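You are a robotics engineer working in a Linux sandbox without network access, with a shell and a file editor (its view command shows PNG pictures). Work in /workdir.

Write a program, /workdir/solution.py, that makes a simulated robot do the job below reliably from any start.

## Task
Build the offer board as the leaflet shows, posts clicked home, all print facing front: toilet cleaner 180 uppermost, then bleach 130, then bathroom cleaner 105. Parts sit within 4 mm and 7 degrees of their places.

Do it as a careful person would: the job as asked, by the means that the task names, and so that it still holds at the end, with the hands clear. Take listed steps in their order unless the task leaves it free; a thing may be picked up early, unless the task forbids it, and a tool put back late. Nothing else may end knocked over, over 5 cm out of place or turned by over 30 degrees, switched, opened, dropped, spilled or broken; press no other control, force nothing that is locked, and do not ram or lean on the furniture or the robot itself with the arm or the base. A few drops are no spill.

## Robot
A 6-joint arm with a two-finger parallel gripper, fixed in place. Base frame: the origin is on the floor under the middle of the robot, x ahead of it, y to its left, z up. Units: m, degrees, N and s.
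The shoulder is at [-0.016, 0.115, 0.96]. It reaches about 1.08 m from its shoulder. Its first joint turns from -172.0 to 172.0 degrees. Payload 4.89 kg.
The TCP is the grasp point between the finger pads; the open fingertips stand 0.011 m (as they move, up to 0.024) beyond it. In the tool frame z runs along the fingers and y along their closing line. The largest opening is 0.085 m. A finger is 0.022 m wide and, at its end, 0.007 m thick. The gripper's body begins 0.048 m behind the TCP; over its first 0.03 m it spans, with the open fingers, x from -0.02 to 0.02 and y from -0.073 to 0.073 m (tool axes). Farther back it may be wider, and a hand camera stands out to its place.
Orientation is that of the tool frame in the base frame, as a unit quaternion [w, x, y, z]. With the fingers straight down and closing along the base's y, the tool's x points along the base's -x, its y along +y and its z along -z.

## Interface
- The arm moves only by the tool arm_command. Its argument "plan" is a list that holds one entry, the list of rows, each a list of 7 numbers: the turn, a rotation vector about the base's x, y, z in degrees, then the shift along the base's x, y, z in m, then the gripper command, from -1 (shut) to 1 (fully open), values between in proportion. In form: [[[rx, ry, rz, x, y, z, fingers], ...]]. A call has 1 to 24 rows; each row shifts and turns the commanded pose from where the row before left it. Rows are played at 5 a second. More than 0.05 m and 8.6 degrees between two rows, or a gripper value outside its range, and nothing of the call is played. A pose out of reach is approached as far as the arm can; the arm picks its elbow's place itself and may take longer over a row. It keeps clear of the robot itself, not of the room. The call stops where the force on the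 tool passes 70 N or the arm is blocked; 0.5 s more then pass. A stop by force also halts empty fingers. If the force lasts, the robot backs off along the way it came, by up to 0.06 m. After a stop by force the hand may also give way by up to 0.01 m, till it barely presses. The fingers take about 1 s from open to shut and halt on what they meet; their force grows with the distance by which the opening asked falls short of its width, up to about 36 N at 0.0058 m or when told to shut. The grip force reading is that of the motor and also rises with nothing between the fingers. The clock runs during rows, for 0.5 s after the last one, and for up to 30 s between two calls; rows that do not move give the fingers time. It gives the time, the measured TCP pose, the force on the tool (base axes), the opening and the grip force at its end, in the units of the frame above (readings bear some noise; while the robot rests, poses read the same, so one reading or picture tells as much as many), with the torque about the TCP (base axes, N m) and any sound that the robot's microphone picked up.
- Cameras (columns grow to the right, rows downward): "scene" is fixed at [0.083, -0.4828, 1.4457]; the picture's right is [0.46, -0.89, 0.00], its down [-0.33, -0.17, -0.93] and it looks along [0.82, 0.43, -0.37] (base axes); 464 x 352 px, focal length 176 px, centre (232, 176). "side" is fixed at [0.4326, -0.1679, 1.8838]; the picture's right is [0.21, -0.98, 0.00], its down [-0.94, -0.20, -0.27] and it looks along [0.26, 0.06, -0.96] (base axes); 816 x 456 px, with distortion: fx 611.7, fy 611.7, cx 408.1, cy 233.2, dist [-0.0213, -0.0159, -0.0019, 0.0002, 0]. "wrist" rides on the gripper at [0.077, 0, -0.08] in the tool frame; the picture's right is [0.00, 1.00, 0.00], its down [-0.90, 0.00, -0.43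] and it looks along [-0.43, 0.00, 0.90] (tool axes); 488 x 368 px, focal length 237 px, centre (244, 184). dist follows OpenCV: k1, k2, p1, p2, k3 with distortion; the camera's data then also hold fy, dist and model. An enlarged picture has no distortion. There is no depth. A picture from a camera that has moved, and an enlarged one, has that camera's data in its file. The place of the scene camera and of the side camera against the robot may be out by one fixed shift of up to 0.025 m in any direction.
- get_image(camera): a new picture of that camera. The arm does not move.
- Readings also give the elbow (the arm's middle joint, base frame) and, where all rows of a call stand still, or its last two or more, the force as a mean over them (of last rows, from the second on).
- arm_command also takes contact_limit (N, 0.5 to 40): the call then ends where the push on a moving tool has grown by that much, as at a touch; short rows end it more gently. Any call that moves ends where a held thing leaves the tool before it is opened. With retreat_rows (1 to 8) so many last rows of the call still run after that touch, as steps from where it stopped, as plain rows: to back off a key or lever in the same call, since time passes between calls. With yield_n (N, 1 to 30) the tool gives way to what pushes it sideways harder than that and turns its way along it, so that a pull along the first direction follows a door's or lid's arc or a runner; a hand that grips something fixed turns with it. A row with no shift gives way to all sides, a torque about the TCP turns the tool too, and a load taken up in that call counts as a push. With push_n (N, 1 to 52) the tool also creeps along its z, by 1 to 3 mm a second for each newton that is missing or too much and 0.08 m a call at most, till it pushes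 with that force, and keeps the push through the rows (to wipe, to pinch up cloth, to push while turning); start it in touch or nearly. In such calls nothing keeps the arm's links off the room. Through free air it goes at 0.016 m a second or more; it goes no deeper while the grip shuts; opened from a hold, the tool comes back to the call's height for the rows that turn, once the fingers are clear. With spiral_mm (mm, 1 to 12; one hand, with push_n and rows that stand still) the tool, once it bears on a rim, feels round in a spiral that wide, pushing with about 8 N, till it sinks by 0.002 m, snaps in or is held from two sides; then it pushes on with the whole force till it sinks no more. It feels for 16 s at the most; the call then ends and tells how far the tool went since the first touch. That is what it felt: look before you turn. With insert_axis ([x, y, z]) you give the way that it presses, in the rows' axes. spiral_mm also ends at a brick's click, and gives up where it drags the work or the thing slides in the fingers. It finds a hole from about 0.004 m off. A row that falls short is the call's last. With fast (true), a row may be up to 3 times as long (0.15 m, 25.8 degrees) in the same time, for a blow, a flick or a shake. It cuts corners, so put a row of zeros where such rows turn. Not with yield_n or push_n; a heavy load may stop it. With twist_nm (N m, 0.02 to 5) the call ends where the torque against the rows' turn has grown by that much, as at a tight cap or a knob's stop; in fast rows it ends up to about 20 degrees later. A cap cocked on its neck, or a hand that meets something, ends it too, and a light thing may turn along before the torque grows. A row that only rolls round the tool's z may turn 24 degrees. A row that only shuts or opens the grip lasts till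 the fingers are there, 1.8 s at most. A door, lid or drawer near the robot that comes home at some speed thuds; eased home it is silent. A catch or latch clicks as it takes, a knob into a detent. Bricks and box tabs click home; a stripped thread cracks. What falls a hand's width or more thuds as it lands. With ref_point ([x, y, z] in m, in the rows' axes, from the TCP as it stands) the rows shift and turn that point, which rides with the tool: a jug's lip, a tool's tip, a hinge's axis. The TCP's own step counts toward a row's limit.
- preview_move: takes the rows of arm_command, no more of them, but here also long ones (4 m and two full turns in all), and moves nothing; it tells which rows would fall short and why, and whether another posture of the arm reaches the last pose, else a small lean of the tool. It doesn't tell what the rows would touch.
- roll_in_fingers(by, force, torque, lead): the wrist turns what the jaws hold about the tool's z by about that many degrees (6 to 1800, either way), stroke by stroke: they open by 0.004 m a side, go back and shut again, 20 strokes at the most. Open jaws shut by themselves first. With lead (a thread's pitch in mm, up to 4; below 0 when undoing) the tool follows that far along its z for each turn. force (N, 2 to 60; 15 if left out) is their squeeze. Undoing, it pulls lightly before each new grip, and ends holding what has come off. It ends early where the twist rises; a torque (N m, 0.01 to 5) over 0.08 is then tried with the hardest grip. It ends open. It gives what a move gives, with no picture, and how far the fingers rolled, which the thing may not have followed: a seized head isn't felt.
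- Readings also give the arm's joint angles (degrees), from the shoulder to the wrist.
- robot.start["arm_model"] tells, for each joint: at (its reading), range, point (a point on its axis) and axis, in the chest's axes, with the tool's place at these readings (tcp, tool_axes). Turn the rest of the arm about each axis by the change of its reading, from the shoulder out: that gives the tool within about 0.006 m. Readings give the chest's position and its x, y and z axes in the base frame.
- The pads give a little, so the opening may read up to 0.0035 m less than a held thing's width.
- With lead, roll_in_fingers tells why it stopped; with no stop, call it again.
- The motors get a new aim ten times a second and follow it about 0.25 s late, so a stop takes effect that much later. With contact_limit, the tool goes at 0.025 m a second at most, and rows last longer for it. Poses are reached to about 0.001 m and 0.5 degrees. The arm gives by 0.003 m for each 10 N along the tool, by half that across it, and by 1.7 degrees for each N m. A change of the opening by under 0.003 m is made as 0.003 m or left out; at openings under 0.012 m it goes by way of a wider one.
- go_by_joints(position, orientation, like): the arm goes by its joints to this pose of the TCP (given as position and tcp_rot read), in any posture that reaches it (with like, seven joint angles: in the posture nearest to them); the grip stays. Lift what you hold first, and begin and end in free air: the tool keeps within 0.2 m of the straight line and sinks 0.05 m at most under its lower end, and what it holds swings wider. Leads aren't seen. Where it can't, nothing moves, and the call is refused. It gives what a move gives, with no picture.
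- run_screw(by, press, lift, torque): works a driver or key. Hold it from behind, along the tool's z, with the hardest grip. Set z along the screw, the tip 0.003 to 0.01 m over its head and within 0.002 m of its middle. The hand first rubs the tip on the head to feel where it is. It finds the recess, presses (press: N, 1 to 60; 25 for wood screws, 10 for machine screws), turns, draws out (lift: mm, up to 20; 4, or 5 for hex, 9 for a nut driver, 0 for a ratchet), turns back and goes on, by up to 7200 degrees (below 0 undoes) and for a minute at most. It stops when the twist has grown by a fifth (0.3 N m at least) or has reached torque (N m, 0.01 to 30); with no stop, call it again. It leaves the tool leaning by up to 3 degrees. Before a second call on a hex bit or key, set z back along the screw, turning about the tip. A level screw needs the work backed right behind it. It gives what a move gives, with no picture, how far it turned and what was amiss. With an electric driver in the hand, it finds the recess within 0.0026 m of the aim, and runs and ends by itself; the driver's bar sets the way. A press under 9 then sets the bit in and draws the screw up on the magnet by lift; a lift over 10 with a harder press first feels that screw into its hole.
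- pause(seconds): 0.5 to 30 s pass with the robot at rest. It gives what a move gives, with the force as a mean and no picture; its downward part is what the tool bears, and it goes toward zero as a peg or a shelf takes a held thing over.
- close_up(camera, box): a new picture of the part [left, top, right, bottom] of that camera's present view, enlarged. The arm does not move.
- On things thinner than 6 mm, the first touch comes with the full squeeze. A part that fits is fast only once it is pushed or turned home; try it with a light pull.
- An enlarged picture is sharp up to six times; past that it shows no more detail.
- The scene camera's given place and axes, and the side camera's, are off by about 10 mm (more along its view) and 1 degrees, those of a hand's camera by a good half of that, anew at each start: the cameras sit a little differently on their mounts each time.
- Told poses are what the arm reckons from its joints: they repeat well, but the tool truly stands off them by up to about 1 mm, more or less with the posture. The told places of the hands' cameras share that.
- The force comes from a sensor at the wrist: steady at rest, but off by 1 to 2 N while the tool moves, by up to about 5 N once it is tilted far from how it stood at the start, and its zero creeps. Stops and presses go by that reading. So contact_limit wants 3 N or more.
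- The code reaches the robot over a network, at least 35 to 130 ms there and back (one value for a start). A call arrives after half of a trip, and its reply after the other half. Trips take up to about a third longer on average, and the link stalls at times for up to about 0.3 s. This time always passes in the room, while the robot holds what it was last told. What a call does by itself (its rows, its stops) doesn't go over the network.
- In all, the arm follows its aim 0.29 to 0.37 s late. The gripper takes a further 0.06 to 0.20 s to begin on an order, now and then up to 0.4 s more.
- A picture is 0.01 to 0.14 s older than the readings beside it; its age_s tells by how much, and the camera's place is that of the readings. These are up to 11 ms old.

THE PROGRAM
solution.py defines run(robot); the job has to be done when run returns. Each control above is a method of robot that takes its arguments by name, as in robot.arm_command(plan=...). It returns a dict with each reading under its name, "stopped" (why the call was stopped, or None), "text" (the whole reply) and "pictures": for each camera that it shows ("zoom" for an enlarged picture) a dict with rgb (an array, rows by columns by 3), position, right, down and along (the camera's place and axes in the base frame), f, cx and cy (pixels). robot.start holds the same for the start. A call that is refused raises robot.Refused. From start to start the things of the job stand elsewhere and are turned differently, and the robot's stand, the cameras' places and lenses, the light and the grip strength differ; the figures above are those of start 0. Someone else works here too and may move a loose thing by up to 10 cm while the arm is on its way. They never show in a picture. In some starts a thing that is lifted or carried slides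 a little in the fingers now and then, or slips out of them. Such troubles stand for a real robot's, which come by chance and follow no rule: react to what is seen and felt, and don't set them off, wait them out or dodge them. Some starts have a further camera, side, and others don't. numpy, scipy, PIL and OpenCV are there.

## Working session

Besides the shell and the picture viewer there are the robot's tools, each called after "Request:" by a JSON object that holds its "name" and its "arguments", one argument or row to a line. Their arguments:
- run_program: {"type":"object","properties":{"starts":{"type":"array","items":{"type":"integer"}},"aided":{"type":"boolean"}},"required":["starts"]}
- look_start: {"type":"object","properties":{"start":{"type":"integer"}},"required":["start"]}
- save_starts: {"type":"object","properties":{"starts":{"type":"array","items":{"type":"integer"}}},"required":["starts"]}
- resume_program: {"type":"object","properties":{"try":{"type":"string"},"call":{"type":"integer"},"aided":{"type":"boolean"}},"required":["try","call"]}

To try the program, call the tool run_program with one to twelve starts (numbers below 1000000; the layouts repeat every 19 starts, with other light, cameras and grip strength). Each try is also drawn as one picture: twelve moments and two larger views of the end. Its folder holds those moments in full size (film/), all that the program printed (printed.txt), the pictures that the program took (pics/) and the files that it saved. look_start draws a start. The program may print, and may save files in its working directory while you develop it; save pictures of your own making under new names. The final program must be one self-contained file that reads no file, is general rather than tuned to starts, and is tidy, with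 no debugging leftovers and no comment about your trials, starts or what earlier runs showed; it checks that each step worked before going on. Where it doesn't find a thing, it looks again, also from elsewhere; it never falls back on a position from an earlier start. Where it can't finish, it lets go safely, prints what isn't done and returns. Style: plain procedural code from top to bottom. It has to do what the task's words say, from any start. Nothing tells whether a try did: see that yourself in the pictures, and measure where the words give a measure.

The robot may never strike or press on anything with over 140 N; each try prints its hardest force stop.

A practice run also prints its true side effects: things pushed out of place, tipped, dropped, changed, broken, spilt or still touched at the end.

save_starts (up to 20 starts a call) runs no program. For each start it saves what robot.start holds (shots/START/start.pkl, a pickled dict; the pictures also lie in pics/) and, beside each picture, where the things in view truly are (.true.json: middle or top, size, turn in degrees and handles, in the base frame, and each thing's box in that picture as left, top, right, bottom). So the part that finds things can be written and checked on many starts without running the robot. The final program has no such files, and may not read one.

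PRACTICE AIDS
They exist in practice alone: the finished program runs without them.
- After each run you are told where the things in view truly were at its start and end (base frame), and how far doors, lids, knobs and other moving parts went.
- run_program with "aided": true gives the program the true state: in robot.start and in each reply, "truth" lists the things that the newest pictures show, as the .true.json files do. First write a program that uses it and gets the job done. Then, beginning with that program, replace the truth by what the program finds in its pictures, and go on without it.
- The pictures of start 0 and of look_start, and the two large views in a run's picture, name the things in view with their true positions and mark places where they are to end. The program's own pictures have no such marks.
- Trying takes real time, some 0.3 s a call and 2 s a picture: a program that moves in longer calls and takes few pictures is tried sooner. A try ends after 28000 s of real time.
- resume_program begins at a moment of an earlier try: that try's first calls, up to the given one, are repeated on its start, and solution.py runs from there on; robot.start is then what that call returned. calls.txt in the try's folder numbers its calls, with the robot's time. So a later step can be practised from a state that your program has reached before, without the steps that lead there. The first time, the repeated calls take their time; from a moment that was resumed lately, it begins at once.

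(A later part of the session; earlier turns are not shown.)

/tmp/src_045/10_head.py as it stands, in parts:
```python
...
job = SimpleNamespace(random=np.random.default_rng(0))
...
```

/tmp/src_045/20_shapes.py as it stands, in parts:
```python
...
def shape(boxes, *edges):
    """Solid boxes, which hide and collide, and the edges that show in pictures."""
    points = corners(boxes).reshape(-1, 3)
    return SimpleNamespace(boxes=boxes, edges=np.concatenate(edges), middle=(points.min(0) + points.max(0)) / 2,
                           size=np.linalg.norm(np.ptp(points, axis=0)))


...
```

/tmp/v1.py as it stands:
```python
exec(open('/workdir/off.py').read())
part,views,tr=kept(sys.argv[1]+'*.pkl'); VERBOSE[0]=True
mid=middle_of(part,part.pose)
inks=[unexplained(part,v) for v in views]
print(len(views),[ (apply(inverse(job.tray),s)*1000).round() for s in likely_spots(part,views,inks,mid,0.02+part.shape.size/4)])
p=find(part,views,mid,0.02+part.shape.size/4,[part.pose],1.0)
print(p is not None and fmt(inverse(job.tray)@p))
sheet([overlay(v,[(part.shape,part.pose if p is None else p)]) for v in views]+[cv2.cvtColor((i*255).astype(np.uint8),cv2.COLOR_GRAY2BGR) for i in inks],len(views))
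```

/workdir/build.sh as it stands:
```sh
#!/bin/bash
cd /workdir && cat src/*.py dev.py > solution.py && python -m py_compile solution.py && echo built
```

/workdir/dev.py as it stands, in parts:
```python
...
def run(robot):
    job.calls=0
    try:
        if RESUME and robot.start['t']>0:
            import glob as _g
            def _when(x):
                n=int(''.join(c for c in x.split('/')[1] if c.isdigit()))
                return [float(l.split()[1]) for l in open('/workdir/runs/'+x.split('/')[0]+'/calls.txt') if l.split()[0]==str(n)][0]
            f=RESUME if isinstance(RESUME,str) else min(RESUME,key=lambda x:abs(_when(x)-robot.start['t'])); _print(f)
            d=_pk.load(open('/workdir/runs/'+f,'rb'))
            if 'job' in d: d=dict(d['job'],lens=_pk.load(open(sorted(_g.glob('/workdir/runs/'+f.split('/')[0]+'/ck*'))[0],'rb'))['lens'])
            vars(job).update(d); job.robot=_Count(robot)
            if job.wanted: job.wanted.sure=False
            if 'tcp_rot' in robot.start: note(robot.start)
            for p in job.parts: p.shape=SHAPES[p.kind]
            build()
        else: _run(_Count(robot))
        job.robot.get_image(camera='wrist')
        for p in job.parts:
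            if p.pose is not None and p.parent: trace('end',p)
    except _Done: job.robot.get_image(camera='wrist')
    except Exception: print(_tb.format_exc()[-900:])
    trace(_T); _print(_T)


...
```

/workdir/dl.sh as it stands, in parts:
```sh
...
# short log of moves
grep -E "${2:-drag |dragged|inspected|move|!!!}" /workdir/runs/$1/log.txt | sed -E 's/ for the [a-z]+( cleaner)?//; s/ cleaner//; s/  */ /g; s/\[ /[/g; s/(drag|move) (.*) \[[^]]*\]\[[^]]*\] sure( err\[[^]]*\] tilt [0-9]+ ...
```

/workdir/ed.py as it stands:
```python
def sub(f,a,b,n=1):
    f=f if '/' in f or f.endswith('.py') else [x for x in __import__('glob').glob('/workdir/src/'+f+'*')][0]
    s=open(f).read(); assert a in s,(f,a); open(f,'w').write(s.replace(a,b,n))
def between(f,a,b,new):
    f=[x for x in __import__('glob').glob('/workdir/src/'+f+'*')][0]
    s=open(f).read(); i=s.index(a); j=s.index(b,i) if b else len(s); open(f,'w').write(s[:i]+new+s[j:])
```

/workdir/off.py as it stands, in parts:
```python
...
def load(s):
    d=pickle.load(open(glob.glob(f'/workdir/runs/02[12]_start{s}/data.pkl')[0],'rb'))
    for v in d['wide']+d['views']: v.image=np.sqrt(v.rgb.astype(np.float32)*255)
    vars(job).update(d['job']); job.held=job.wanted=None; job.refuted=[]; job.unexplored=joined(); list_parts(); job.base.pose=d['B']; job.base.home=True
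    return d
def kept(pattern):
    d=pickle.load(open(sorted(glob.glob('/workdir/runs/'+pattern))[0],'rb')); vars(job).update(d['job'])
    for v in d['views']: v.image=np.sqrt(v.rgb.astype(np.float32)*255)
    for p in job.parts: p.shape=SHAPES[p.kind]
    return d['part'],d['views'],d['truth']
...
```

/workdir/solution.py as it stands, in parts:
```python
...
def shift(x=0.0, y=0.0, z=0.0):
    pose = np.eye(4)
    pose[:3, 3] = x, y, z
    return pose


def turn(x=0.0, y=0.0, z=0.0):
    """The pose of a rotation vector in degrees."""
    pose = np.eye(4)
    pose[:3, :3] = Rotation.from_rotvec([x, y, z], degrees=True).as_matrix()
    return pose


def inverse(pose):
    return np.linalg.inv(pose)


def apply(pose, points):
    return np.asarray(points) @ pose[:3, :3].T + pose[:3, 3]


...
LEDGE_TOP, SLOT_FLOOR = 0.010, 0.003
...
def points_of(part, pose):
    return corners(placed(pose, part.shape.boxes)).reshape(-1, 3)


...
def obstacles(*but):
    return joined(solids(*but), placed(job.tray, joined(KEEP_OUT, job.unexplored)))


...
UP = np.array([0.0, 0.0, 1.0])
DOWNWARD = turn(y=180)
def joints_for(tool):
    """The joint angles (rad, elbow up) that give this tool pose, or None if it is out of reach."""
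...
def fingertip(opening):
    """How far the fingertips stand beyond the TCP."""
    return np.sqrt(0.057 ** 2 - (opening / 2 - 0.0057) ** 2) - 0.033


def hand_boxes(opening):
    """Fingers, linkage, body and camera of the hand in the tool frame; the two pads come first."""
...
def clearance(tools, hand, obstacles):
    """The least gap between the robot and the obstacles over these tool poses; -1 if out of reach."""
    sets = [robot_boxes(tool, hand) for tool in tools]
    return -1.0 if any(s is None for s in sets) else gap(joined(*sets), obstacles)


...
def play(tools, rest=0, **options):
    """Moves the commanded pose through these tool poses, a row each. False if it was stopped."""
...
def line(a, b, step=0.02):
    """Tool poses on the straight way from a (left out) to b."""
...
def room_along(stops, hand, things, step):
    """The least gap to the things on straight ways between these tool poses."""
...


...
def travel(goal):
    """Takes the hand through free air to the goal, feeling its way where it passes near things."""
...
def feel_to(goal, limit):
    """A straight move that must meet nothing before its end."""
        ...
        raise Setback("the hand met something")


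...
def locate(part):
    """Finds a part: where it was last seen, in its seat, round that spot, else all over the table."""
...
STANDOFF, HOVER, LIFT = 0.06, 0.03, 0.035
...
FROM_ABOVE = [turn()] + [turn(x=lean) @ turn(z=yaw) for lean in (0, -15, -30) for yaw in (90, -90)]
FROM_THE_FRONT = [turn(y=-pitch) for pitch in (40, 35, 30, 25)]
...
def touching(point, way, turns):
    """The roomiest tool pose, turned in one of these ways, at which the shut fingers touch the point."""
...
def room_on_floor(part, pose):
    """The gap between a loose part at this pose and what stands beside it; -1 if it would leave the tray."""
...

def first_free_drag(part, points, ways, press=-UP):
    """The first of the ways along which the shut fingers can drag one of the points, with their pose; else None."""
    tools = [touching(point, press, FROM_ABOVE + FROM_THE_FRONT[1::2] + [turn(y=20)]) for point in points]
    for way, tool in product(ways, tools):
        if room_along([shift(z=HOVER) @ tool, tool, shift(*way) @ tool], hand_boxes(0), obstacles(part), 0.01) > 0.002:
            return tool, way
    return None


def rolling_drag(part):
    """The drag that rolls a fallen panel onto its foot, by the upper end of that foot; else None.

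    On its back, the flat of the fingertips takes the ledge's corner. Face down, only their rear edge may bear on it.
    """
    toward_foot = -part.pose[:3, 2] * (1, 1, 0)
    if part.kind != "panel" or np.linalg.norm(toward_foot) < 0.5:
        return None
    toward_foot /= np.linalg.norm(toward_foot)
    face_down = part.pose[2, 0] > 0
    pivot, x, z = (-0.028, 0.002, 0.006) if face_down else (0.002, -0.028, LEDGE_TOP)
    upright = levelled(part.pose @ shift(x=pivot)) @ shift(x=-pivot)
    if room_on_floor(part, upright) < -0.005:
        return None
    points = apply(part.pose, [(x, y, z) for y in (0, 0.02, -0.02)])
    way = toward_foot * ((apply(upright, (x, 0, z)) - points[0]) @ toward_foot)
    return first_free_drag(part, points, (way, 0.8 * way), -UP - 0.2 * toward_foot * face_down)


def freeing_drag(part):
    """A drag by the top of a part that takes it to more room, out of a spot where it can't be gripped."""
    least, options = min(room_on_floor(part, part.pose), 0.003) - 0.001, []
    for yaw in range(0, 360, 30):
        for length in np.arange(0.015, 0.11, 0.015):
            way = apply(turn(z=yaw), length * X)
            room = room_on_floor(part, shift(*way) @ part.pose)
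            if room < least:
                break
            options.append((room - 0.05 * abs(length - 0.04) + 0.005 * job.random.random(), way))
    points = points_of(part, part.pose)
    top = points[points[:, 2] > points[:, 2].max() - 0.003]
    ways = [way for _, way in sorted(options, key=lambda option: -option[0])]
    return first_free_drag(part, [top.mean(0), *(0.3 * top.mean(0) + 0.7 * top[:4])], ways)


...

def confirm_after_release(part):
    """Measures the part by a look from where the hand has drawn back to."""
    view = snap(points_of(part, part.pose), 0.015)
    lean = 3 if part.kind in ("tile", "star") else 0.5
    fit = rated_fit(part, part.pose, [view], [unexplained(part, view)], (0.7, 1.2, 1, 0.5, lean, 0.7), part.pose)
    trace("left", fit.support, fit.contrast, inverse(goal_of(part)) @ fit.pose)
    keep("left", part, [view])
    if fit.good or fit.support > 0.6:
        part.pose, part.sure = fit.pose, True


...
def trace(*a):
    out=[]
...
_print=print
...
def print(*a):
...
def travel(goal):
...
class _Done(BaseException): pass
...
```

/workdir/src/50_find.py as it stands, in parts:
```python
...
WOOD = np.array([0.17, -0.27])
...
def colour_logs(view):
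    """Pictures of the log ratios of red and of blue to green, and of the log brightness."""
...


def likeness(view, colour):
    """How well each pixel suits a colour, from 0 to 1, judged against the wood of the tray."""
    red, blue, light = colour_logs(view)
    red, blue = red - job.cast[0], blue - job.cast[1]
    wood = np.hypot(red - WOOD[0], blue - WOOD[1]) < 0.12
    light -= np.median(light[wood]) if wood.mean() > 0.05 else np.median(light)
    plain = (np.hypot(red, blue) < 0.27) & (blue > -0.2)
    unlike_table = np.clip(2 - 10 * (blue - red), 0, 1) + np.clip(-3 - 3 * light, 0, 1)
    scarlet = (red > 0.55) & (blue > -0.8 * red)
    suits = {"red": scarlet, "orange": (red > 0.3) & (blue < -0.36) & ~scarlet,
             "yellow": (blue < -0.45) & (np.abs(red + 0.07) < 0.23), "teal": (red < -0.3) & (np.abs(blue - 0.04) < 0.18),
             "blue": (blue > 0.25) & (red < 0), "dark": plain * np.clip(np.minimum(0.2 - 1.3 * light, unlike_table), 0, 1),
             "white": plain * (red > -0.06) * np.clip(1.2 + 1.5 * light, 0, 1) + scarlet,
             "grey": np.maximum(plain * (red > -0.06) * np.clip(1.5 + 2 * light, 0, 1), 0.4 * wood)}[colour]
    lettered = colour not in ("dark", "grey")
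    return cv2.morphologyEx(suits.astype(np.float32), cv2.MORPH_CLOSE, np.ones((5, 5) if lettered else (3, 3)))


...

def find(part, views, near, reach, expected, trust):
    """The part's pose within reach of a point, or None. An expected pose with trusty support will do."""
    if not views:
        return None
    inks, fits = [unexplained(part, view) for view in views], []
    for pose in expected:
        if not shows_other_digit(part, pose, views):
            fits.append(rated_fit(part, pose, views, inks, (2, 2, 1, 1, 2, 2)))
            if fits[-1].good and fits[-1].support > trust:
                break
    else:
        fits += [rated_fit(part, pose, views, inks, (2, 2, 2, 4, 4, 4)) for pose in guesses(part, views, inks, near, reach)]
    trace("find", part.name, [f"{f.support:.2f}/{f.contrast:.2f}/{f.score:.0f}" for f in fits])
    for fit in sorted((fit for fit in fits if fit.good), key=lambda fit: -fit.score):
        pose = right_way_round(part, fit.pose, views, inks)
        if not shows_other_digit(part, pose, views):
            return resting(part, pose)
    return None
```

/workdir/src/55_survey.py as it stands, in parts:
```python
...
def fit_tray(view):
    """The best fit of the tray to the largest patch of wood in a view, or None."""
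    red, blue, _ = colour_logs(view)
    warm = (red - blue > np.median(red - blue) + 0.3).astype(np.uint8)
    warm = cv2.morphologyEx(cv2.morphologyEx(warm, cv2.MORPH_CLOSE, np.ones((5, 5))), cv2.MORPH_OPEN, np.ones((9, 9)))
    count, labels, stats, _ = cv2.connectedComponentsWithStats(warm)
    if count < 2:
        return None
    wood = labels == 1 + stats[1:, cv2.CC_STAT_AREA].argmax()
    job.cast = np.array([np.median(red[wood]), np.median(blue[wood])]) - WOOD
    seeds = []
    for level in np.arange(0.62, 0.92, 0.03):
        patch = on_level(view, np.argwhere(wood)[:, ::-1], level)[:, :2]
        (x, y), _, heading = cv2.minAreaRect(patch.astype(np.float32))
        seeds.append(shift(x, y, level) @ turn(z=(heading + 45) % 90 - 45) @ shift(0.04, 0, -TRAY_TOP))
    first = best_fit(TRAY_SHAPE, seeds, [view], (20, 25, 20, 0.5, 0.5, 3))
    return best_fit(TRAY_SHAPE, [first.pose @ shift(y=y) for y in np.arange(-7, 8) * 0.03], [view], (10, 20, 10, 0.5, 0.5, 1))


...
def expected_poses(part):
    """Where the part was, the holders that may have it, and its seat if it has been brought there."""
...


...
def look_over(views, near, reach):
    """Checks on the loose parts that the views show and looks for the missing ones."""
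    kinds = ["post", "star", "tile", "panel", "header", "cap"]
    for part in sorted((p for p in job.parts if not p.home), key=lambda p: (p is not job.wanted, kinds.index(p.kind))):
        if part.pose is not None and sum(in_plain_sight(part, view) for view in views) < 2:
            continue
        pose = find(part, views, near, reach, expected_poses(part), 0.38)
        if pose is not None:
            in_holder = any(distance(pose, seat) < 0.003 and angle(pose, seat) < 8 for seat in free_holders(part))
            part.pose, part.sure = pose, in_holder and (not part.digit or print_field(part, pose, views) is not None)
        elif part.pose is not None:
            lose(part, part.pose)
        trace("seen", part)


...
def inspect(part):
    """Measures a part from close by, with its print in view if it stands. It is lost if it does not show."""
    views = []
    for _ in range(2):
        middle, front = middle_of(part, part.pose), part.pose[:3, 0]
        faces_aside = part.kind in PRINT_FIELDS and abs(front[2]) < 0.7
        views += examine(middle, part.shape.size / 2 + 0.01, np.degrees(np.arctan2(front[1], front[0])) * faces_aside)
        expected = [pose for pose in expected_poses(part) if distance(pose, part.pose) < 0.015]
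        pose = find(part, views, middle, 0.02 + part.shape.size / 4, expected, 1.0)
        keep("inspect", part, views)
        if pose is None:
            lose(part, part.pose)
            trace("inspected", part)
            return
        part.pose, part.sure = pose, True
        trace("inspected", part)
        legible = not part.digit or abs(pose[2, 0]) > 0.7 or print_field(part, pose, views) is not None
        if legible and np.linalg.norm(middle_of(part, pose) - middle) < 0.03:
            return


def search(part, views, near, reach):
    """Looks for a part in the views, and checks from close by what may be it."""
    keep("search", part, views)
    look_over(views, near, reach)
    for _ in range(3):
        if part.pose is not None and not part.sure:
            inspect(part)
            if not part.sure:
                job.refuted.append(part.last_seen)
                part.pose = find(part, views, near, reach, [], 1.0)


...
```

```bash
cd /workdir && cat > /tmp/e1.py <<'E'
exec(open('/workdir/ed.py').read())
sub('50','''    light -= np.median(light[wood]) if wood.mean() > 0.05 else np.median(light)
''','''    light -= np.clip(np.median(light[wood]) if wood.mean() > 0.05 else 0.0, job.light - 0.3, job.light + 0.3)
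''')
sub('55','''    red, blue, _ = colour_logs(view)
    warm''','''    red, blue, light = colour_logs(view)
    warm''')
sub('55','''    job.cast = np.array([np.median(red[wood]), np.median(blue[wood])]) - WOOD
''','''    job.cast, job.light = np.array([np.median(red[wood]), np.median(blue[wood])]) - WOOD, np.median(light[wood])
''')
sub('50','''def find(part, views, near, reach, expected, trust):
    """The part's pose within reach of a point, or None. An expected pose with trusty support will do."""''','''def find(part, views, near, reach, expected, close=False):
    """The part's pose within reach of a point, or None. From close by all guesses are tried, and judged harder."""''')
sub('50','''            if fits[-1].good and fits[-1].support > trust:''','''            if fits[-1].good and fits[-1].support > 0.38 and not close:''')
sub('50','''    for fit in sorted((fit for fit in fits if fit.good), key=lambda fit: -fit.score):''','''    least = 0.45 if close and part.digit else 0.0
    for fit in sorted((fit for fit in fits if fit.good and fit.support > least), key=lambda fit: -fit.score):''')
sub('55','expected_poses(part), 0.38)','expected_poses(part))')
sub('55','0.02 + part.shape.size / 4, expected, 1.0)','0.02 + part.shape.size / 4, expected, close=True)')
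sub('55','find(part, views, near, reach, [], 1.0)','find(part, views, near, reach, [])')
sub('/workdir/off.py',"d=pickle.load(open(sorted(glob.glob('/workdir/runs/'+pattern))[0],'rb')); vars(job)","d=pickle.load(open(sorted(glob.glob('/workdir/runs/'+pattern))[0],'rb')); job.light=np.log(125); vars(job)")
sub('/workdir/dev.py',"            vars(job).update(d); job.robot","            job.light=np.log(125); vars(job).update(d); job.robot")
sub('/tmp/v1.py',"[part.pose],1.0)","[part.pose],True)")
E
python /tmp/e1.py; python /tmp/v1.py 045_start119/k0191; for r in 111 117 112; do awk '/panel.*forced/{f=1} f' runs/045_start$r/log.txt | grep -E "inspected|drag|touched|move|!!!" | sed -E 's/ for the [a-z]+( cleaner)?//; s/  */ /g; s/drag .* sure( err\[[^]]*\] tilt [0-9]+\/[0-9]+)?/drag/' | cut -c1-150 | head -14; done; grep -n "def edge_places" -A22 /tmp/src_037/60*
```

```text
3 [array([-43., -66.,  10.]), array([-37., -96.,  10.])]
find figure 5 for the bathroom cleaner ['0.23/-0.02/0', '0.41/0.30/5', '0.44/0.31/6', '0.44/0.30/6', '0.38/0.28/5', '0.28/0.22/1', '0.41/0.22/2', '0.27/0.25/1', '0.29/0.26/2']
False
[127] !!!!! bathroom cleaner panel: forced drop
[142] inspected bathroom cleaner panel [-123.7 316.5 -20. ][ 125.5 3.8 -125.5] sure err[-1. 0. -0.] tilt 90/90
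[142] drag [-133.7 315.9 31.7][ -0. 180. 0.] [39.9 2.5 -0. ]
[144] touched [-0.2 -0.3 0.7] [-0.3 0.8 1. ]
[146] dragged [ 40.6 3.8 -15.4] [-0.2 0.9 0.7]
[154] inspected bathroom cleaner panel [-120.8 317.2 -20. ][ 125.3 4.3 -125.3] sure err[ 0. -0. -0.] tilt 90/90
[154] drag [-130.7 316.5 31.7][ -0. 180. 0.] [39.9 2.8 0. ]
[156] touched [-0.1 0. 0.7] [0. 1.4 1.6]
[158] dragged [ 40.8 4.2 -19.8] [-0.2 1. 0.4]
[166] inspected bathroom cleaner panel [-118.5 317.4 -20. ][ 125. 4.8 -125. ] sure err[-1. -0. -0.] tilt 90/90
[166] drag [-128.5 316.7 31.7][ -0. 180. 0.] [39.9 3.1 0. ]
[168] touched [0.2 0.3 0.6] [0.1 1. 1.9]
[170] dragged [ 41.2 4.3 -16.8] [0. 0.8 0.4]
[178] inspected bathroom cleaner panel [-115.2 317.7 -20. ][ 124.8 5.2 -124.8] sure err[-0. -0. -0.] tilt 90/90
[155] !!!!! bathroom cleaner panel: forced drop
[170] inspected bathroom cleaner panel [-101.7 339.7 -20. ][-124.9 5. 124.9] sure err[ 1. -0. -1.] tilt 90/90
[170] drag [-111.6 340.5 31.7][ 0. 180. -0.] [39.9 -3.4 0. ]
[172] touched [0.5 0.1 2.6] [-0.8 0.7 1.8]
[174] dragged [41.2 -4.5 -6.2] [-0.6 0.7 1.5]
[182] inspected bathroom cleaner panel [-101.9 340. -20. ][-125.2 4.6 125.2] sure err[ 1. -0. -1.] tilt 90/90
[182] drag [-111.8 340.7 31.7][ 0. 180. -0.] [39.9 -3.1 0. ]
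[184] touched [-0. 1.4 2.8] [-1. 1.3 2.8]
[186] dragged [40.7 -3.6 -4.1] [-0.8 0.8 0.8]
[194] inspected bathroom cleaner panel [-101.1 339.2 -20. ][-125.2 4.5 125.2] sure err[ 2. -1. -1.] tilt 90/90
[194] drag [-111.1 340. 31.7][ 0. 180. -0.] [39.9 -3.1 0. ]
[196] touched [1.2 0.2 2.7] [-0.4 1.6 2.5]
[198] dragged [41.3 -3.6 -4.2] [-0.2 0.7 1.1]
[206] inspected bathroom cleaner panel [-100. 339.2 -20. ][-125.2 4.4 125.2] sure err[ 1. -0. -1.] tilt 90/90
[121] !!!!! bathroom cleaner panel: forced drop
[136] inspected bathroom cleaner panel [-144.2 284.5 -20. ][-0.3 90. 0.3] sure err[-0. 0. -1.] tilt 90/90
[136] drag [-134.2 284.6 31.7][ -0. 180. 0.] [-40. -0.3 0. ]
[138] touched [ 0.1 -0.4 0.8] [-0.2 0.9 0.7]
[140] dragged [-40.9 -1. -5.7] [0. 0.7 0.8]
[148] inspected bathroom cleaner panel [-150.5 284.7 -22. ][-0. -0. 0.3] sure err[-0. -0. -1.] tilt 0/0
[148] move bathroom cleaner panel [-150.5 284.7 -22. ][-0. -0. 0.3] sure err[-0. -0. -1.] tilt 0/0 0.588 [ 0. -18. 48.9][127.3 127.3 0. ] to final
[168] move figure 1 [-165.5 -185. -19.9][-0.2 0.3 0. ] sure err[ 0. 0. -1.] tilt 0/0 0.728 [ 0. 2.9 46.6][ 122. -122. 10.7] to final
[192] move figure 0 [-116.7 -184.9 -19.9][-0.1 -0.7 0.2] sure err[ 1. 1. -1.] tilt 1/0 0.868 [ 0. 1.5 46.8][124.7 124.7 -5.4] to final
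[212] move figure 5 [-165.8 -359. -19.9][-0. 0.6 -0.3] sure err[ 0. 0. -1.] tilt 1/0 1.21 [ 0. 7.1 49.3][113.4 113.4 -25.1] to final
[242] inspected bleach panel [ 0.8 285. -22. ][ 0. -0. -0.] sure err[-0. 1. -1.] tilt 0/0
[242] move bleach panel [ 0.8 285. -22. ][ 0. -0. -0.] sure err[-0. 1. -1.] tilt 0/0 0.222 [ 0. -18. 48.9][-127.3 -127.3 -0. ] to final
[250] !!!!! bleach panel: forced drop
[265] inspected bleach panel [ 2.9 283.9 -22. ][-0. -0. 0.] sure err[-0. 0. -1.] tilt 0/0
124:def edge_places(panel):
125-    """Places at the table's front edge where a panel, held by its ledge, tips onto its foot when let go."""
126-    things, places = joined(placed(job.tray, TRAY[1:]), part_boxes(panel)), []
127-    for (x, z, cost), y in product(((-0.181, TRAY_TOP, 3), (-0.218, TABLE_TOP, 6)), np.arange(-0.45, 0.46, 0.05)):
128-        upright = job.tray @ shift(x, y, z)
129-        tilted = upright @ shift(x=0.002) @ turn(y=27) @ shift(x=-0.002)
130-        room = min(gap(placed(pose, panel.shape.boxes), things) for pose in (upright, tilted))
131-        if room > 0.008 and (z == TABLE_TOP or abs(y) < 0.33):
132-            places.append(new_place(None, tilted, 0.0, cost + 50 * (0.03 - room) + abs(y - 0.25)))
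133-    return places
134-
135-
136-def standing_places(part):
137-    """Places where the part ends up standing: the holders, its own seat turned round, the table's edge."""
138-    places = []
139-    for seat, yaw in product(free_holders(part), (0, 180)):
140-        half_x, half_y, depth = HOLDER_SLOTS[part.kind]
141-        slot = shape(box(-half_x, half_x, -half_y, half_y, -0.002, 0), level_outline(half_x, half_y, depth))
142-        holder = SimpleNamespace(shape=slot, pose=seat)
143-        places.append(new_place(holder, turn(z=yaw), depth, yaw / 360 + distance(seat, job.tool)))
144-    if part.kind in ("header", "star") and part is job.wanted:
145-        places.append(new_place(part.parent, part.seat @ turn(z=180), part.entry, 1.5))
146-    if part.kind == "panel":
```

```bash
cd /workdir && python - <<'E'
import pickle,sys
exec(open('/workdir/off.py').read())
part,views,tr=kept('045_start117/k0170*.pkl')
print([t for t in tr if 'orange' in t['name']])
E
cat > exp.py <<'E'

RESUME=['045_start117/k0170_inspect.pkl','045_start111/k0142_inspect.pkl']
def tr_panel(part):
    job.robot.get_image(camera='wrist')
    t=[t for t in _truth['now'] if part.colour in t['name']]
    return (apply(inverse(part.pose),t[0]['centre'])*1000).round(0)[[0,2]], t[0].get('tilt')) if t else None
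def build():
    part=job.wanted; tool,way=rolling_drag(part)
    job.asked_opening = 0.0
    travel(shift(z=HOVER) @ tool)
    play([],rest=2); free=job.force
    play(line(job.aim, shift(z=-0.004) @ tool, 0.003), contact_limit=3)
    _print("touched", ((job.tool - tool)[:3, 3] * 1000).round(1), free, job.force, tr_panel(part))
    for k in range(8):
        play([job.aim] * 2 + line(job.aim, shift(*way/7) @ job.aim, 0.001), push_n=4, insert_axis=(-UP).tolist())
        _print(((job.tool - tool)[:3, 3] * 1000).round(1), (job.force-free).round(1), tr_panel(part))
    play(line(job.aim, shift(z=STANDOFF) @ job.aim, 0.01), rest=1); _print(tr_panel(part))
    raise _Done()
E
sed -i 's/    return (apply(inverse(part.pose),t\[0\]/    return ((apply(inverse(part.pose),t[0]/' exp.py; ./build.sh; cat exp.py >> solution.py; python -m py_compile solution.py
```

```text
[{'name': 'orange offer panel', 'centre': [0.487, 0.339, 0.764], 'size': [0.215, 0.03, 0.05], 'yaw': 85.0, 'tilt': 90, 'foot_top_z': [0.749, 0.779]}]
built
```

Request:
{"name": "resume_program", "arguments": {
  "try": "045_start117",
  "call": 170,
  "aided": true
}}

```text
start 117: the program ran to its end; ended at 456 s after 23 calls; force stops 0; side effects: none; picture: runs/046_start117/film.png
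truly, at the start (base frame, m): orange offer panel middle [0.528, 0.329, 0.774], turned 77.0 degrees; figure one tile middle [0.495, -0.245, 0.771], turned -90.0 degrees; figure zero tile middle [0.543, -0.303, 0.771], turned -90.0 degrees; figure five tile middle [0.447, -0.361, 0.771], turned -90.0 degrees; blue offer panel middle [0.611, 0.312, 0.774], turned -84.0 degrees; figure one tile middle [0.447, -0.187, 0.771], turned -90.0 degrees; figure three tile middle [0.495, -0.361, 0.771], turned -90.0 degrees; figure zero tile middle [0.543, -0.245, 0.771], turned -90.0 degrees; teal offer panel middle [0.444, 0.283, 0.774], turned -90.0 degrees; figure one tile middle [0.543, -0.361, 0.771], turned -90.0 degrees; figure eight tile middle [0.447, -0.303, 0.771], turned -90.0 degrees; figure zero tile middle [0.495, -0.187, 0.771], turned -90.0 degrees; yellow header panel middle [0.692, 0.283, 0.777], turned -90.0 degrees; post cap middle [0.403, 0.042, 0.754], turned 141.0 degrees; post cap middle [0.691, -0.113, 0.757], turned 53.0 degrees; red star middle [0.462, -0.002, 0.788], turned -90.0 degrees
truly, at the end (base frame, m): orange offer panel middle [0.49, 0.339, 0.764], turned 86.0 degrees; figure one tile middle [0.495, -0.245, 0.771], turned -90.0 degrees; figure zero tile middle [0.543, -0.303, 0.771], turned -90.0 degrees; figure five tile middle [0.447, -0.361, 0.771], turned -90.0 degrees; blue offer panel middle [0.611, 0.312, 0.774], turned -84.0 degrees; figure one tile middle [0.447, -0.187, 0.771], turned -90.0 degrees; figure three tile middle [0.495, -0.361, 0.771], turned -90.0 degrees; figure zero tile middle [0.543, -0.245, 0.771], turned -90.0 degrees; teal offer panel middle [0.44, 0.283, 0.774], turned -92.0 degrees; figure one tile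 middle [0.543, -0.361, 0.771], turned -90.0 degrees; figure eight tile middle [0.447, -0.303, 0.771], turned -90.0 degrees; figure zero tile middle [0.495, -0.187, 0.771], turned -90.0 degrees; yellow header panel middle [0.692, 0.283, 0.777], turned -90.0 degrees; post cap middle [0.403, 0.042, 0.754], turned 141.0 degrees; post cap middle [0.691, -0.113, 0.757], turned 53.0 degrees; red star middle [0.462, -0.002, 0.788], turned -90.0 degrees
045_start117/k0170_inspect.pkl
touched [0.  0.4 2.6] [-0.5   1.16  1.56] [-1.4  1.7  2.7] (array([-14.,  26.]), 90)
[ 5.2 -0.3  2.6] [-1.2 -1.2  2.4] (array([-14.,  25.]), 89)
[10.5 -1.2  2.6] [-1.2  0.6  3.4] (array([-14.,  24.]), 89)
[16.5 -1.6  2.8] [-1.3 -0.2  3.8] (array([-15.,  23.]), 88)
[21.5 -1.5  3.1] [-0.7  0.4  2.1] (array([-18.,  20.]), 80)
[26.4 -3.   2.4] [ 0.3 -0.1  0.1] (array([-14.,  23.]), 90)
[32.  -3.  -1.1] [-0.1 -0.4 -0.7] (array([-14.,  23.]), 90)
[37.2 -4.2 -5.8] [-0.2 -0.9 -1. ] (array([-14.,  23.]), 90)
[ 42.6  -4.4 -11.5] [ 0.3 -0.4 -0.6] (array([-14.,  23.]), 90)
(array([-14.,  23.]), 90)
{'arm_command': 39.2, 'all': 405, 'get_image': 6.0}
```

```bash
cd /workdir && cat > exp.py <<'E'

RESUME=['045_start117/k0170_inspect.pkl','045_start111/k0142_inspect.pkl']
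def tr_panel(part):
    job.robot.get_image(camera='wrist')
    t=[t for t in _truth['now'] if part.colour in t['name']]
    return ((apply(inverse(part.pose),t[0]['centre'])*1000).round(0)[[0,2]], t[0].get('tilt')) if t else None
def build():
    part=job.wanted; alpha=25
    ahead=-part.pose[:3,2]*(1,1,0); ahead/=np.linalg.norm(ahead)
    frame=shift(*apply(part.pose,(0.002,0,0)))@turn(z=np.degrees(np.arctan2(ahead[1],ahead[0])))
    corner=apply(inverse(frame)@part.pose,(-0.028,0,0.01))
    for yaw in (0,180):
        axes=frame@turn(y=-alpha)@turn(z=yaw)@DOWNWARD
        if joints_for(axes) is not None: break
    axes[:3,3]=0
    def at(theta,more=0): return shift(*apply(frame,apply(turn(y=theta),corner))-apply(axes,(0,0,fingertip(0)-more)))@axes
    job.asked_opening = 0.0
    _print(yaw,corner*1000,clearance([at(t) for t in (0,40,70)],hand_boxes(0),obstacles(part)))
    travel(at(0,-0.03))
    play([],rest=2); free=job.force
    play(line(job.aim, at(0,0.004), 0.003), contact_limit=3)
    _print("touched", ((job.tool - at(0))[:3, 3] * 1000).round(1), job.force-free, tr_panel(part))
    off=(job.aim-at(0))[:3,3]
    for th in range(10,81,10):
        ok=play([shift(*off)@at(t) for t in np.linspace(th-8,th,5)],rest=1,contact_limit=15)
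        _print(th,ok,((job.tool - at(0))[:3, 3] * 1000).round(1), (job.force-free).round(1), tr_panel(part))
    play(line(job.aim, shift(*(0.02*ahead+STANDOFF*UP)) @ job.aim, 0.01), rest=1); _print(tr_panel(part))
    raise _Done()
E
./build.sh; cat exp.py >> solution.py; python -m py_compile solution.py
```

```text
built
```

Request:
{"name": "resume_program", "arguments": {
  "try": "045_start117",
  "call": 170,
  "aided": true
}}

```text
start 117: the program ran to its end; ended at 453 s after 23 calls; force stops 0; side effects: none; picture: runs/047_start117/film.png
truly, at the start (base frame, m): orange offer panel middle [0.528, 0.329, 0.774], turned 77.0 degrees; figure one tile middle [0.495, -0.245, 0.771], turned -90.0 degrees; figure zero tile middle [0.543, -0.303, 0.771], turned -90.0 degrees; figure five tile middle [0.447, -0.361, 0.771], turned -90.0 degrees; blue offer panel middle [0.611, 0.312, 0.774], turned -84.0 degrees; figure one tile middle [0.447, -0.187, 0.771], turned -90.0 degrees; figure three tile middle [0.495, -0.361, 0.771], turned -90.0 degrees; figure zero tile middle [0.543, -0.245, 0.771], turned -90.0 degrees; teal offer panel middle [0.444, 0.283, 0.774], turned -90.0 degrees; figure one tile middle [0.543, -0.361, 0.771], turned -90.0 degrees; figure eight tile middle [0.447, -0.303, 0.771], turned -90.0 degrees; figure zero tile middle [0.495, -0.187, 0.771], turned -90.0 degrees; yellow header panel middle [0.692, 0.283, 0.777], turned -90.0 degrees; post cap middle [0.403, 0.042, 0.754], turned 141.0 degrees; post cap middle [0.691, -0.113, 0.757], turned 53.0 degrees; red star middle [0.462, -0.002, 0.788], turned -90.0 degrees
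truly, at the end (base frame, m): orange offer panel middle [0.533, 0.335, 0.774], turned 86.0 degrees; figure one tile middle [0.495, -0.245, 0.771], turned -90.0 degrees; figure zero tile middle [0.543, -0.303, 0.771], turned -90.0 degrees; figure five tile middle [0.447, -0.361, 0.771], turned -90.0 degrees; blue offer panel middle [0.611, 0.312, 0.774], turned -84.0 degrees; figure one tile middle [0.447, -0.187, 0.771], turned -90.0 degrees; figure three tile middle [0.495, -0.361, 0.771], turned -90.0 degrees; figure zero tile middle [0.543, -0.245, 0.771], turned -90.0 degrees; teal offer panel middle [0.44, 0.283, 0.774], turned -92.0 degrees; figure one tile middle [0.543, -0.361, 0.771], turned -90.0 degrees; figure eight tile middle [0.447, -0.303, 0.771], turned -90.0 degrees; figure zero tile middle [0.495, -0.187, 0.771], turned -90.0 degrees; yellow header panel middle [0.692, 0.283, 0.777], turned -90.0 degrees; post cap middle [0.403, 0.042, 0.754], turned 141.0 degrees; post cap middle [0.691, -0.113, 0.757], turned 53.0 degrees; red star middle [0.462, -0.002, 0.788], turned -90.0 degrees
045_start117/k0170_inspect.pkl
0 [-10.  -0.  30.] 0.014919776664834194
touched [-1.1  0.3  3.4] [-0.3  -0.11  0.9 ] (array([-14.,  25.]), 90)
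10 True [ 3.6 -0.1  5. ] [-1.1  0.9  0.9] (array([-14.,  24.]), 90)
20 True [ 9.5 -1.   5.7] [-1.   1.   3.1] (array([-14.,  21.]), 89)
30 True [14.8 -0.7  6.7] [-1.   0.2  4.5] (array([-17.,  17.]), 82)
40 True [20.8 -1.3  7.1] [ 0.1  0.6 10.8] (array([-20.,  14.]), 72)
50 True [25.  -1.8 -0. ] [-0.1  0.5  0.4] (array([-26.,   2.]), 46)
60 True [29.6 -2.7 -2.8] [-0.4  0.6  0.1] (array([-27.,  -3.]), 35)
70 True [33.3 -2.9 -7. ] [-0.4  0.8 -0.4] (array([-27., -14.]), 14)
80 True [36.  -2.8 -7.2] [-1.7  0.2  9.6] (array([-26., -15.]), 10)
(array([-24., -20.]), 0)
{'arm_command': 39.4, 'all': 45, 'get_image': 6.0}
```

```bash
cd /workdir && for f in runs/03[89]*/log.txt runs/04[0-5]*/log.txt; do grep -A6 -E "\] drag " $f | grep -E "\] drag |dragged|inspected" | sed -E 's/ for the [a-z]+( cleaner)?//; s/ cleaner//; s/  */ /g; s/ sure( err\[[^]]*\] tilt [0-9]+\/[0-9]+)?//; s/\[ /[/g' | cut -c1-150 | head -6 | sed "s|^|${f:5:12} |"; done | grep -v "^045_start11[127]" | head -60
```

```text
038_start102 [142] drag bathroom panel [-90.9 261.2 -20. ][0.1 90. -0.1] [-80.9 261.2 31.7][-0. 180. 0.] [-40. 0.1 0. ]
038_start102 [146] dragged [-37.5 -0.7 -18.2] [1.5 -1.4 5.4]
038_start102 [155] inspected bathroom panel [-94.1 260.9 -22. ][0. -0. -0.2]
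039_start105 [178] drag bathroom panel [-70.3 16.8 7.6][-0.1 -124. 0. ] [-71.4 16.8 32.9][0.1 180. -0. ] [-7.5 -13. 0. ]
039_start105 [181] dragged [-7.1 -12.7 -1.2] [1.7 2.3 4.8]
039_start105 [189] inspected bathroom panel [-79.5 4.2 10.6][0.2 -128.7 -0.1]
039_start105 [189] drag bathroom panel [-79.5 4.2 10.6][0.2 -128.7 -0.1] [-80.8 4.1 35.8][0.1 180. -0. ] [0. 45. 0.]
039_start105 [193] dragged [-1. 43.9 -3.9] [0.4 -1.5 4.3]
039_start105 [201] inspected bathroom panel [-77.5 49. 7.4][0. -123.4 -0.1]
040_start105 [273] drag bathroom panel [-85.1 267.6 7.4][0.4 -123.2 0.2] [-78.5 267.5 30.6][0.1 180. -0. ] [45. 0.3 0. ]
040_start105 [277] dragged [45. -0.1 -14.2] [-0.2 0.3 0.8]
040_start105 [285] inspected bathroom panel [-91.8 267.3 7.4][0.4 -126.6 0.1]
040_start105 [285] drag bathroom panel [-91.8 267.3 7.4][0.4 -126.6 0.1] [-85.2 267.2 30.4][0.1 180. -0. ] [45. 0.2 0. ]
040_start105 [289] dragged [45.1 0. -8.5] [-0.1 0.5 0.5]
040_start105 [297] inspected bathroom panel [-55.4 267.1 -20.5][-0.3 -0.8 -2. ]
041_start109 [178] drag bathroom panel [-77.6 191.4 -21. ][3.8 55.8 -7.3] [-100.9 193.1 28.2][-0.1 180. 0. ] [-34.7 4.8 -0. ]
041_start109 [182] dragged [-33.8 3.2 -25.7] [3. -0.9 4.6]
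041_start109 [192] inspected bathroom panel [-70.4 189.8 -21.3][5.2 51.8 -10.7]
041_start109 [192] drag bathroom panel [-70.4 189.8 -21.3][5.2 51.8 -10.7] [-95.2 194.9 26.9][-0.1 180. 0. ] [-44.1 8.9 -0. ]
041_start109 [196] dragged [-43.7 8.7 -24.5] [2.3 -1.3 4.4]
041_start109 [205] inspected bathroom panel [-66. 188.4 -21.3][5.9 48.6 -13.1]
042_start102 [142] drag bathroom panel [-90.9 261.2 -20. ][0. 90. -0.] [-97.9 261.2 31.7][-0. 180. 0.] [-45. 0.1 0. ]
042_start102 [146] dragged [-42.3 -0.7 -29.3] [4.1 -1. 4.4]
042_start102 [154] inspected bathroom panel [-88.7 260.9 -20. ][-0.1 90. 0.1]
042_start102 [154] drag bathroom panel [-88.7 260.9 -20. ][-0.1 90. 0.1] [-95.7 260.9 31.7][-0. 180. 0.] [-45. -0. 0.]
042_start102 [158] dragged [-45. -0. -29.2] [4.5 -0.9 4.7]
042_start102 [166] inspected bathroom panel [-87.6 261. -20. ][-0. 90. 0.]
043_start102 [142] drag bathroom panel [-90.9 261.2 -20. ][0.1 90. -0.1] [-94.9 261.2 31.7][-0. 180. 0.] [-45. 0.1 0. ]
043_start102 [145] dragged [-43.8 -0.3 -16.9] [0. -0.2 0.1]
043_start102 [153] inspected bathroom panel [-90.1 261.3 -20. ][0. 90. -0.]
043_start102 [153] drag bathroom panel [-90.1 261.3 -20. ][0. 90. -0.] [-94.1 261.3 31.7][-0. 180. 0.] [-45. 0.1 0. ]
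043_start102 [156] dragged [-44.4 -0.5 -17.4] [0.4 0.2 0. ]
043_start102 [164] inspected bathroom panel [-88.9 261.2 -20. ][0. 90. -0.]
044_start109 [178] drag bathroom panel [-77.6 191.3 -21.1][3.8 55.8 -7.2] [-85. 192.3 31.4][-0.1 180. 0. ] [-44.6 6.1 -0. ]
044_start109 [183] dragged [-43.8 4.3 -17.9] [2.1 -1. 4. ]
044_start109 [192] inspected bathroom panel LOST
045_start110 [135] drag bathroom panel [-53.5 319.9 -20.3][-0.1 67.1 -0.1] [-55.1 320. 33.1][0. 180. -0.] [-27.6 -0. -0. ]
045_start110 [139] dragged [-27.6 -0.6 -5.6] [0.7 -0.2 0.4]
045_start110 [147] inspected bathroom panel [-56.7 319.3 -20.6][-0.1 69.1 -0.2]
045_start110 [147] drag bathroom panel [-56.7 319.3 -20.6][-0.1 69.1 -0.2] [-57.4 319.3 32.8][0. 180. -0.] [-28.6 0. -0. ]
045_start110 [151] dragged [-29.1 -0.1 -9.4] [0.1 -0.2 0. ]
045_start110 [159] inspected bathroom panel [-60.4 318.7 -20.6][0. 71.3 -0.3]
045_start115 [446] drag toilet panel [-199.9 355.5 -19.8][-129.6 16.6 102.6] [-215.6 358.7 29. ][-0. 180. 0.] [43.9 -14.7 0. ]
045_start115 [451] dragged [42.4 -13.6 -15.2] [-2.2 -0.2 4.9]
045_start115 [459] inspected toilet panel [-205.3 355.7 -22. ][0. -0. 166.6]
045_start119 [563] drag bleach panel [-116.1 176.8 -20. ][-1. 90. 1.] [-106.1 177. 31.7][0. 180. -0.] [-40. -0.9 0. ]
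045_start119 [567] dragged [-41.3 0.4 -18.6] [0.4 0.2 0.5]
045_start119 [575] inspected bleach panel [-119.9 176.4 -22. ][0. -0. 1.1]
```

```bash
cd /workdir && cat > /tmp/e1.py <<'E'
exec(open('/workdir/ed.py').read())
between('70','def first_free_drag(','def confirm_after_release(','''def first_free_stroke(part, tools, ways):
    """Tool poses that start at one of the tools and follow the first free one of the ways (lists of shifts)."""
    for way, tool in product(ways, tools):
        stroke = [shift(*step) @ tool for step in (HOVER * UP, *way)]
        if room_along(stroke[:2] + stroke[::-4][::-1], hand_boxes(0), obstacles(part), 0.01) > 0.002:
            return stroke
    return None


def rolled_up(pose, lean):
    """The poses of a fallen panel as it rolls over the edges of its foot, till it leans only this far."""
    poses = [pose]
    while len(poses) < 5 or poses[-1][2, 2] < np.cos(np.radians(lean)):
        edges = apply(poses[-1], [(0.002, 0, 0), (-0.028, 0, 0), (-0.028, 0, LEDGE_TOP)])
        pivot, axis = shift(*edges[edges[:, 2].argmin()]), np.cross(poses[-1][:3, 2], UP)
        poses.append(pivot @ turn(*4 * axis / np.linalg.norm(axis)) @ inverse(pivot) @ poses[-1])
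    return poses


def rolling_stroke(part):
    """The stroke by which the slanted fingertips roll a fallen panel onto its foot; else None.

    On its back, their flat takes the ledge's corner. Face down, little more than their rear edge may bear on it.
    """
    if part.kind != "panel" or abs(part.pose[2, 2]) > 0.85:
        return None
    face_down = part.pose[2, 0] > 0
    x, z, overlap, lean = (0.002, 0.0, 0.004, 38) if face_down else (-0.028, LEDGE_TOP, 0.012, 20)
    if room_on_floor(part, rolled_up(part.pose, 4)[-1]) < -0.005:
        return None
    way = np.array([apply(pose, (x, 0, z)) for pose in rolled_up(part.pose, lean)]) - apply(part.pose, (x, 0, z))
    ahead = -part.pose[:3, 2] @ job.base.pose[:3, :2]
    slant = turn(z=np.degrees(np.arctan2(ahead[1], ahead[0]))) @ turn(y=-25)
    tools = [touching(apply(part.pose, (x, y, z)) - overlap * (job.base.pose @ slant)[:3, 0], -UP,
                      [slant @ turn(z=yaw) for yaw in (0, 180)]) for y in (0, 0.025, -0.025)]
    return first_free_stroke(part, tools, [[*way, way[-1] * (1 + more, 1 + more, 0) + HOVER * UP] for more in (0.6, 0.2)])


def freeing_stroke(part):
    """A stroke that drags a part by its top to more room, out of a spot where it can't be gripped."""
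    least, options = min(room_on_floor(part, part.pose), 0.003) - 0.001, []
    for yaw in range(0, 360, 30):
        for length in np.arange(0.015, 0.11, 0.015):
            way = apply(turn(z=yaw), length * X)
            room = room_on_floor(part, shift(*way) @ part.pose)
            if room < least:
                break
            options.append((room - 0.05 * abs(length - 0.04) + 0.005 * job.random.random(), way))
    points = points_of(part, part.pose)
    top = points[points[:, 2] > points[:, 2].max() - 0.003]
    tools = [touching(point, -UP, FROM_ABOVE + FROM_THE_FRONT[1::2] + [turn(y=20)])
             for point in (top.mean(0), *(0.3 * top.mean(0) + 0.7 * top[:4]))]
    ways = [[*np.linspace(0 * way, way, 9), way + HOVER * UP] for _, way in sorted(options, key=lambda o: -o[0])]
    return first_free_stroke(part, tools, ways)


def drag(part, stroke):
    """Sets the shut fingers on a loose part and draws them along the stroke, pressing lightly."""
    job.asked_opening = 0.0
    trace("drag", part, inverse(job.tray) @ stroke[1], (stroke[-2] - stroke[1])[:3, 3] * 1000)
    travel(stroke[0])
    play(line(job.aim, shift(z=-0.004) @ stroke[1], 0.003), contact_limit=3)
    trace("touched", (job.tool - stroke[1])[:3, 3] * 1000, job.force)
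    pressed = shift(z=job.aim[2, 3] - stroke[1][2, 3] - 0.0015)
    play([pressed @ tool for tool in stroke[1:-1]], rest=1, contact_limit=20)
    trace("dragged", (job.tool - stroke[1])[:3, 3] * 1000, job.force)
    part.pose, part.sure = shift(*(stroke[-2] - stroke[1])[:2, 3] / 2) @ part.pose, False
    feel_to(shift(*(stroke[-1] - stroke[-2])[:3, 3]) @ job.aim, 15)


''')
sub('80','rolling_drag(part):\n        drag(part, *stroke)','rolling_stroke(part):\n        drag(part, stroke)')
sub('80','freeing_drag(part):\n        drag(part, *stroke)','freeing_stroke(part):\n        drag(part, stroke)')
E
python /tmp/e1.py; ls runs/039_start105/k02[5-9]*insp* runs/039_start105/k01[78]*insp* runs/037_start102/k013*; cat > exp.py <<'E'

RESUME=['045_start117/k0170_inspect.pkl','045_start111/k0142_inspect.pkl','039_start105/k0266_inspect.pkl','039_start105/k0178_inspect.pkl']
def tr_panel(part):
    job.robot.get_image(camera='wrist')
    t=[t for t in _truth['now'] if part.colour in t['name']]
    return ((apply(inverse(part.pose),t[0]['centre'])*1000).round(0)[[0,2]], t[0].get('tilt')) if t else None
def build():
    part=job.wanted
    for k in range(3):
        stroke=rolling_stroke(part); _print(stroke is not None)
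        drag(part,stroke or freeing_stroke(part)); r=tr_panel(part); _print(r)
        if r and r[1]<5: break
        locate(part)
    raise _Done()
E
./build.sh; cat exp.py >> solution.py; python -m py_compile solution.py
```

```text
runs/037_start102/k0135_inspect.pkl
runs/039_start105/k0178_inspect.pkl
runs/039_start105/k0189_inspect.pkl
runs/039_start105/k0252_inspect.pkl
runs/039_start105/k0266_inspect.pkl
runs/039_start105/k0278_inspect.pkl
runs/039_start105/k0290_inspect.pkl
built
```

Request:
{"name": "resume_program", "arguments": {
  "try": "045_start117",
  "call": 170,
  "aided": true
}}

```text
start 117: the program ran to its end; ended at 478 s after 18 calls; force stops 0; side effects: none; picture: runs/048_start117/film.png
truly, at the start (base frame, m): orange offer panel middle [0.528, 0.329, 0.774], turned 77.0 degrees; figure one tile middle [0.495, -0.245, 0.771], turned -90.0 degrees; figure zero tile middle [0.543, -0.303, 0.771], turned -90.0 degrees; figure five tile middle [0.447, -0.361, 0.771], turned -90.0 degrees; blue offer panel middle [0.611, 0.312, 0.774], turned -84.0 degrees; figure one tile middle [0.447, -0.187, 0.771], turned -90.0 degrees; figure three tile middle [0.495, -0.361, 0.771], turned -90.0 degrees; figure zero tile middle [0.543, -0.245, 0.771], turned -90.0 degrees; teal offer panel middle [0.444, 0.283, 0.774], turned -90.0 degrees; figure one tile middle [0.543, -0.361, 0.771], turned -90.0 degrees; figure eight tile middle [0.447, -0.303, 0.771], turned -90.0 degrees; figure zero tile middle [0.495, -0.187, 0.771], turned -90.0 degrees; yellow header panel middle [0.692, 0.283, 0.777], turned -90.0 degrees; post cap middle [0.403, 0.042, 0.754], turned 141.0 degrees; post cap middle [0.691, -0.113, 0.757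], turned 53.0 degrees; red star middle [0.462, -0.002, 0.788], turned -90.0 degrees
truly, at the end (base frame, m): orange offer panel middle [0.558, 0.334, 0.774], turned 84.0 degrees; figure one tile middle [0.495, -0.245, 0.771], turned -90.0 degrees; figure zero tile middle [0.543, -0.303, 0.771], turned -90.0 degrees; figure five tile middle [0.447, -0.361, 0.771], turned -90.0 degrees; blue offer panel middle [0.611, 0.312, 0.774], turned -84.0 degrees; figure one tile middle [0.447, -0.187, 0.771], turned -90.0 degrees; figure three tile middle [0.495, -0.361, 0.771], turned -90.0 degrees; figure zero tile middle [0.543, -0.245, 0.771], turned -90.0 degrees; teal offer panel middle [0.44, 0.283, 0.774], turned -92.0 degrees; figure one tile middle [0.543, -0.361, 0.771], turned -90.0 degrees; figure eight tile middle [0.447, -0.303, 0.771], turned -90.0 degrees; figure zero tile middle [0.495, -0.187, 0.771], turned -90.0 degrees; yellow header panel middle [0.692, 0.283, 0.777], turned -90.0 degrees; post cap middle [0.403, 0.042, 0.754], turned 141.0 degrees; post cap middle [0.691, -0.113, 0.757], turned 53.0 degrees; red star middle [0.462, -0.002, 0.788], turned -90.0 degrees
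045_start117/k0170_inspect.pkl
True
(array([-14.,  26.]), 90)
True
(array([-24.,  -9.]), 0)
{'arm_command': 56.3, 'all': 65, 'get_image': 1.7, 'close_up': 1.8}
```

```bash
cd /workdir; grep -E "drag|touched|inspected" runs/048_start117/log.txt | cut -c1-200
```

```text
[170] drag bathroom cleaner panel [-101.3  340.   -20. ][-125.     4.9  125. ] [-122.2  341.6   29.1][  6.1 154.9  -1.4] [ 35.3  -3.  -11.2]
[172] touched [0.1 0.3 4.1] [-1.2  1.3  2. ]
[173] dragged [35.3 -2.8 -8.4] [-1.5  1.8  1.3]
[182] inspected bathroom cleaner panel [-83.3 338.5 -20. ][-124.4    6.1  124.4] sure err[ 1. -0. -1.] tilt 90/90
[182] drag bathroom cleaner panel [-83.3 338.5 -20. ][-124.4    6.1  124.4] sure err[ 1. -0. -1.] tilt 90/90 [-104.2  340.6   29.1][  7.6 154.8  -1.7] [ 35.3  -3.6 -11.2]
[184] touched [-0.1 -0.5  3.9] [-2.6  1.5  1.8]
[185] dragged [35.7 -4.  -8.7] [-2.5  2.3  1.6]
```

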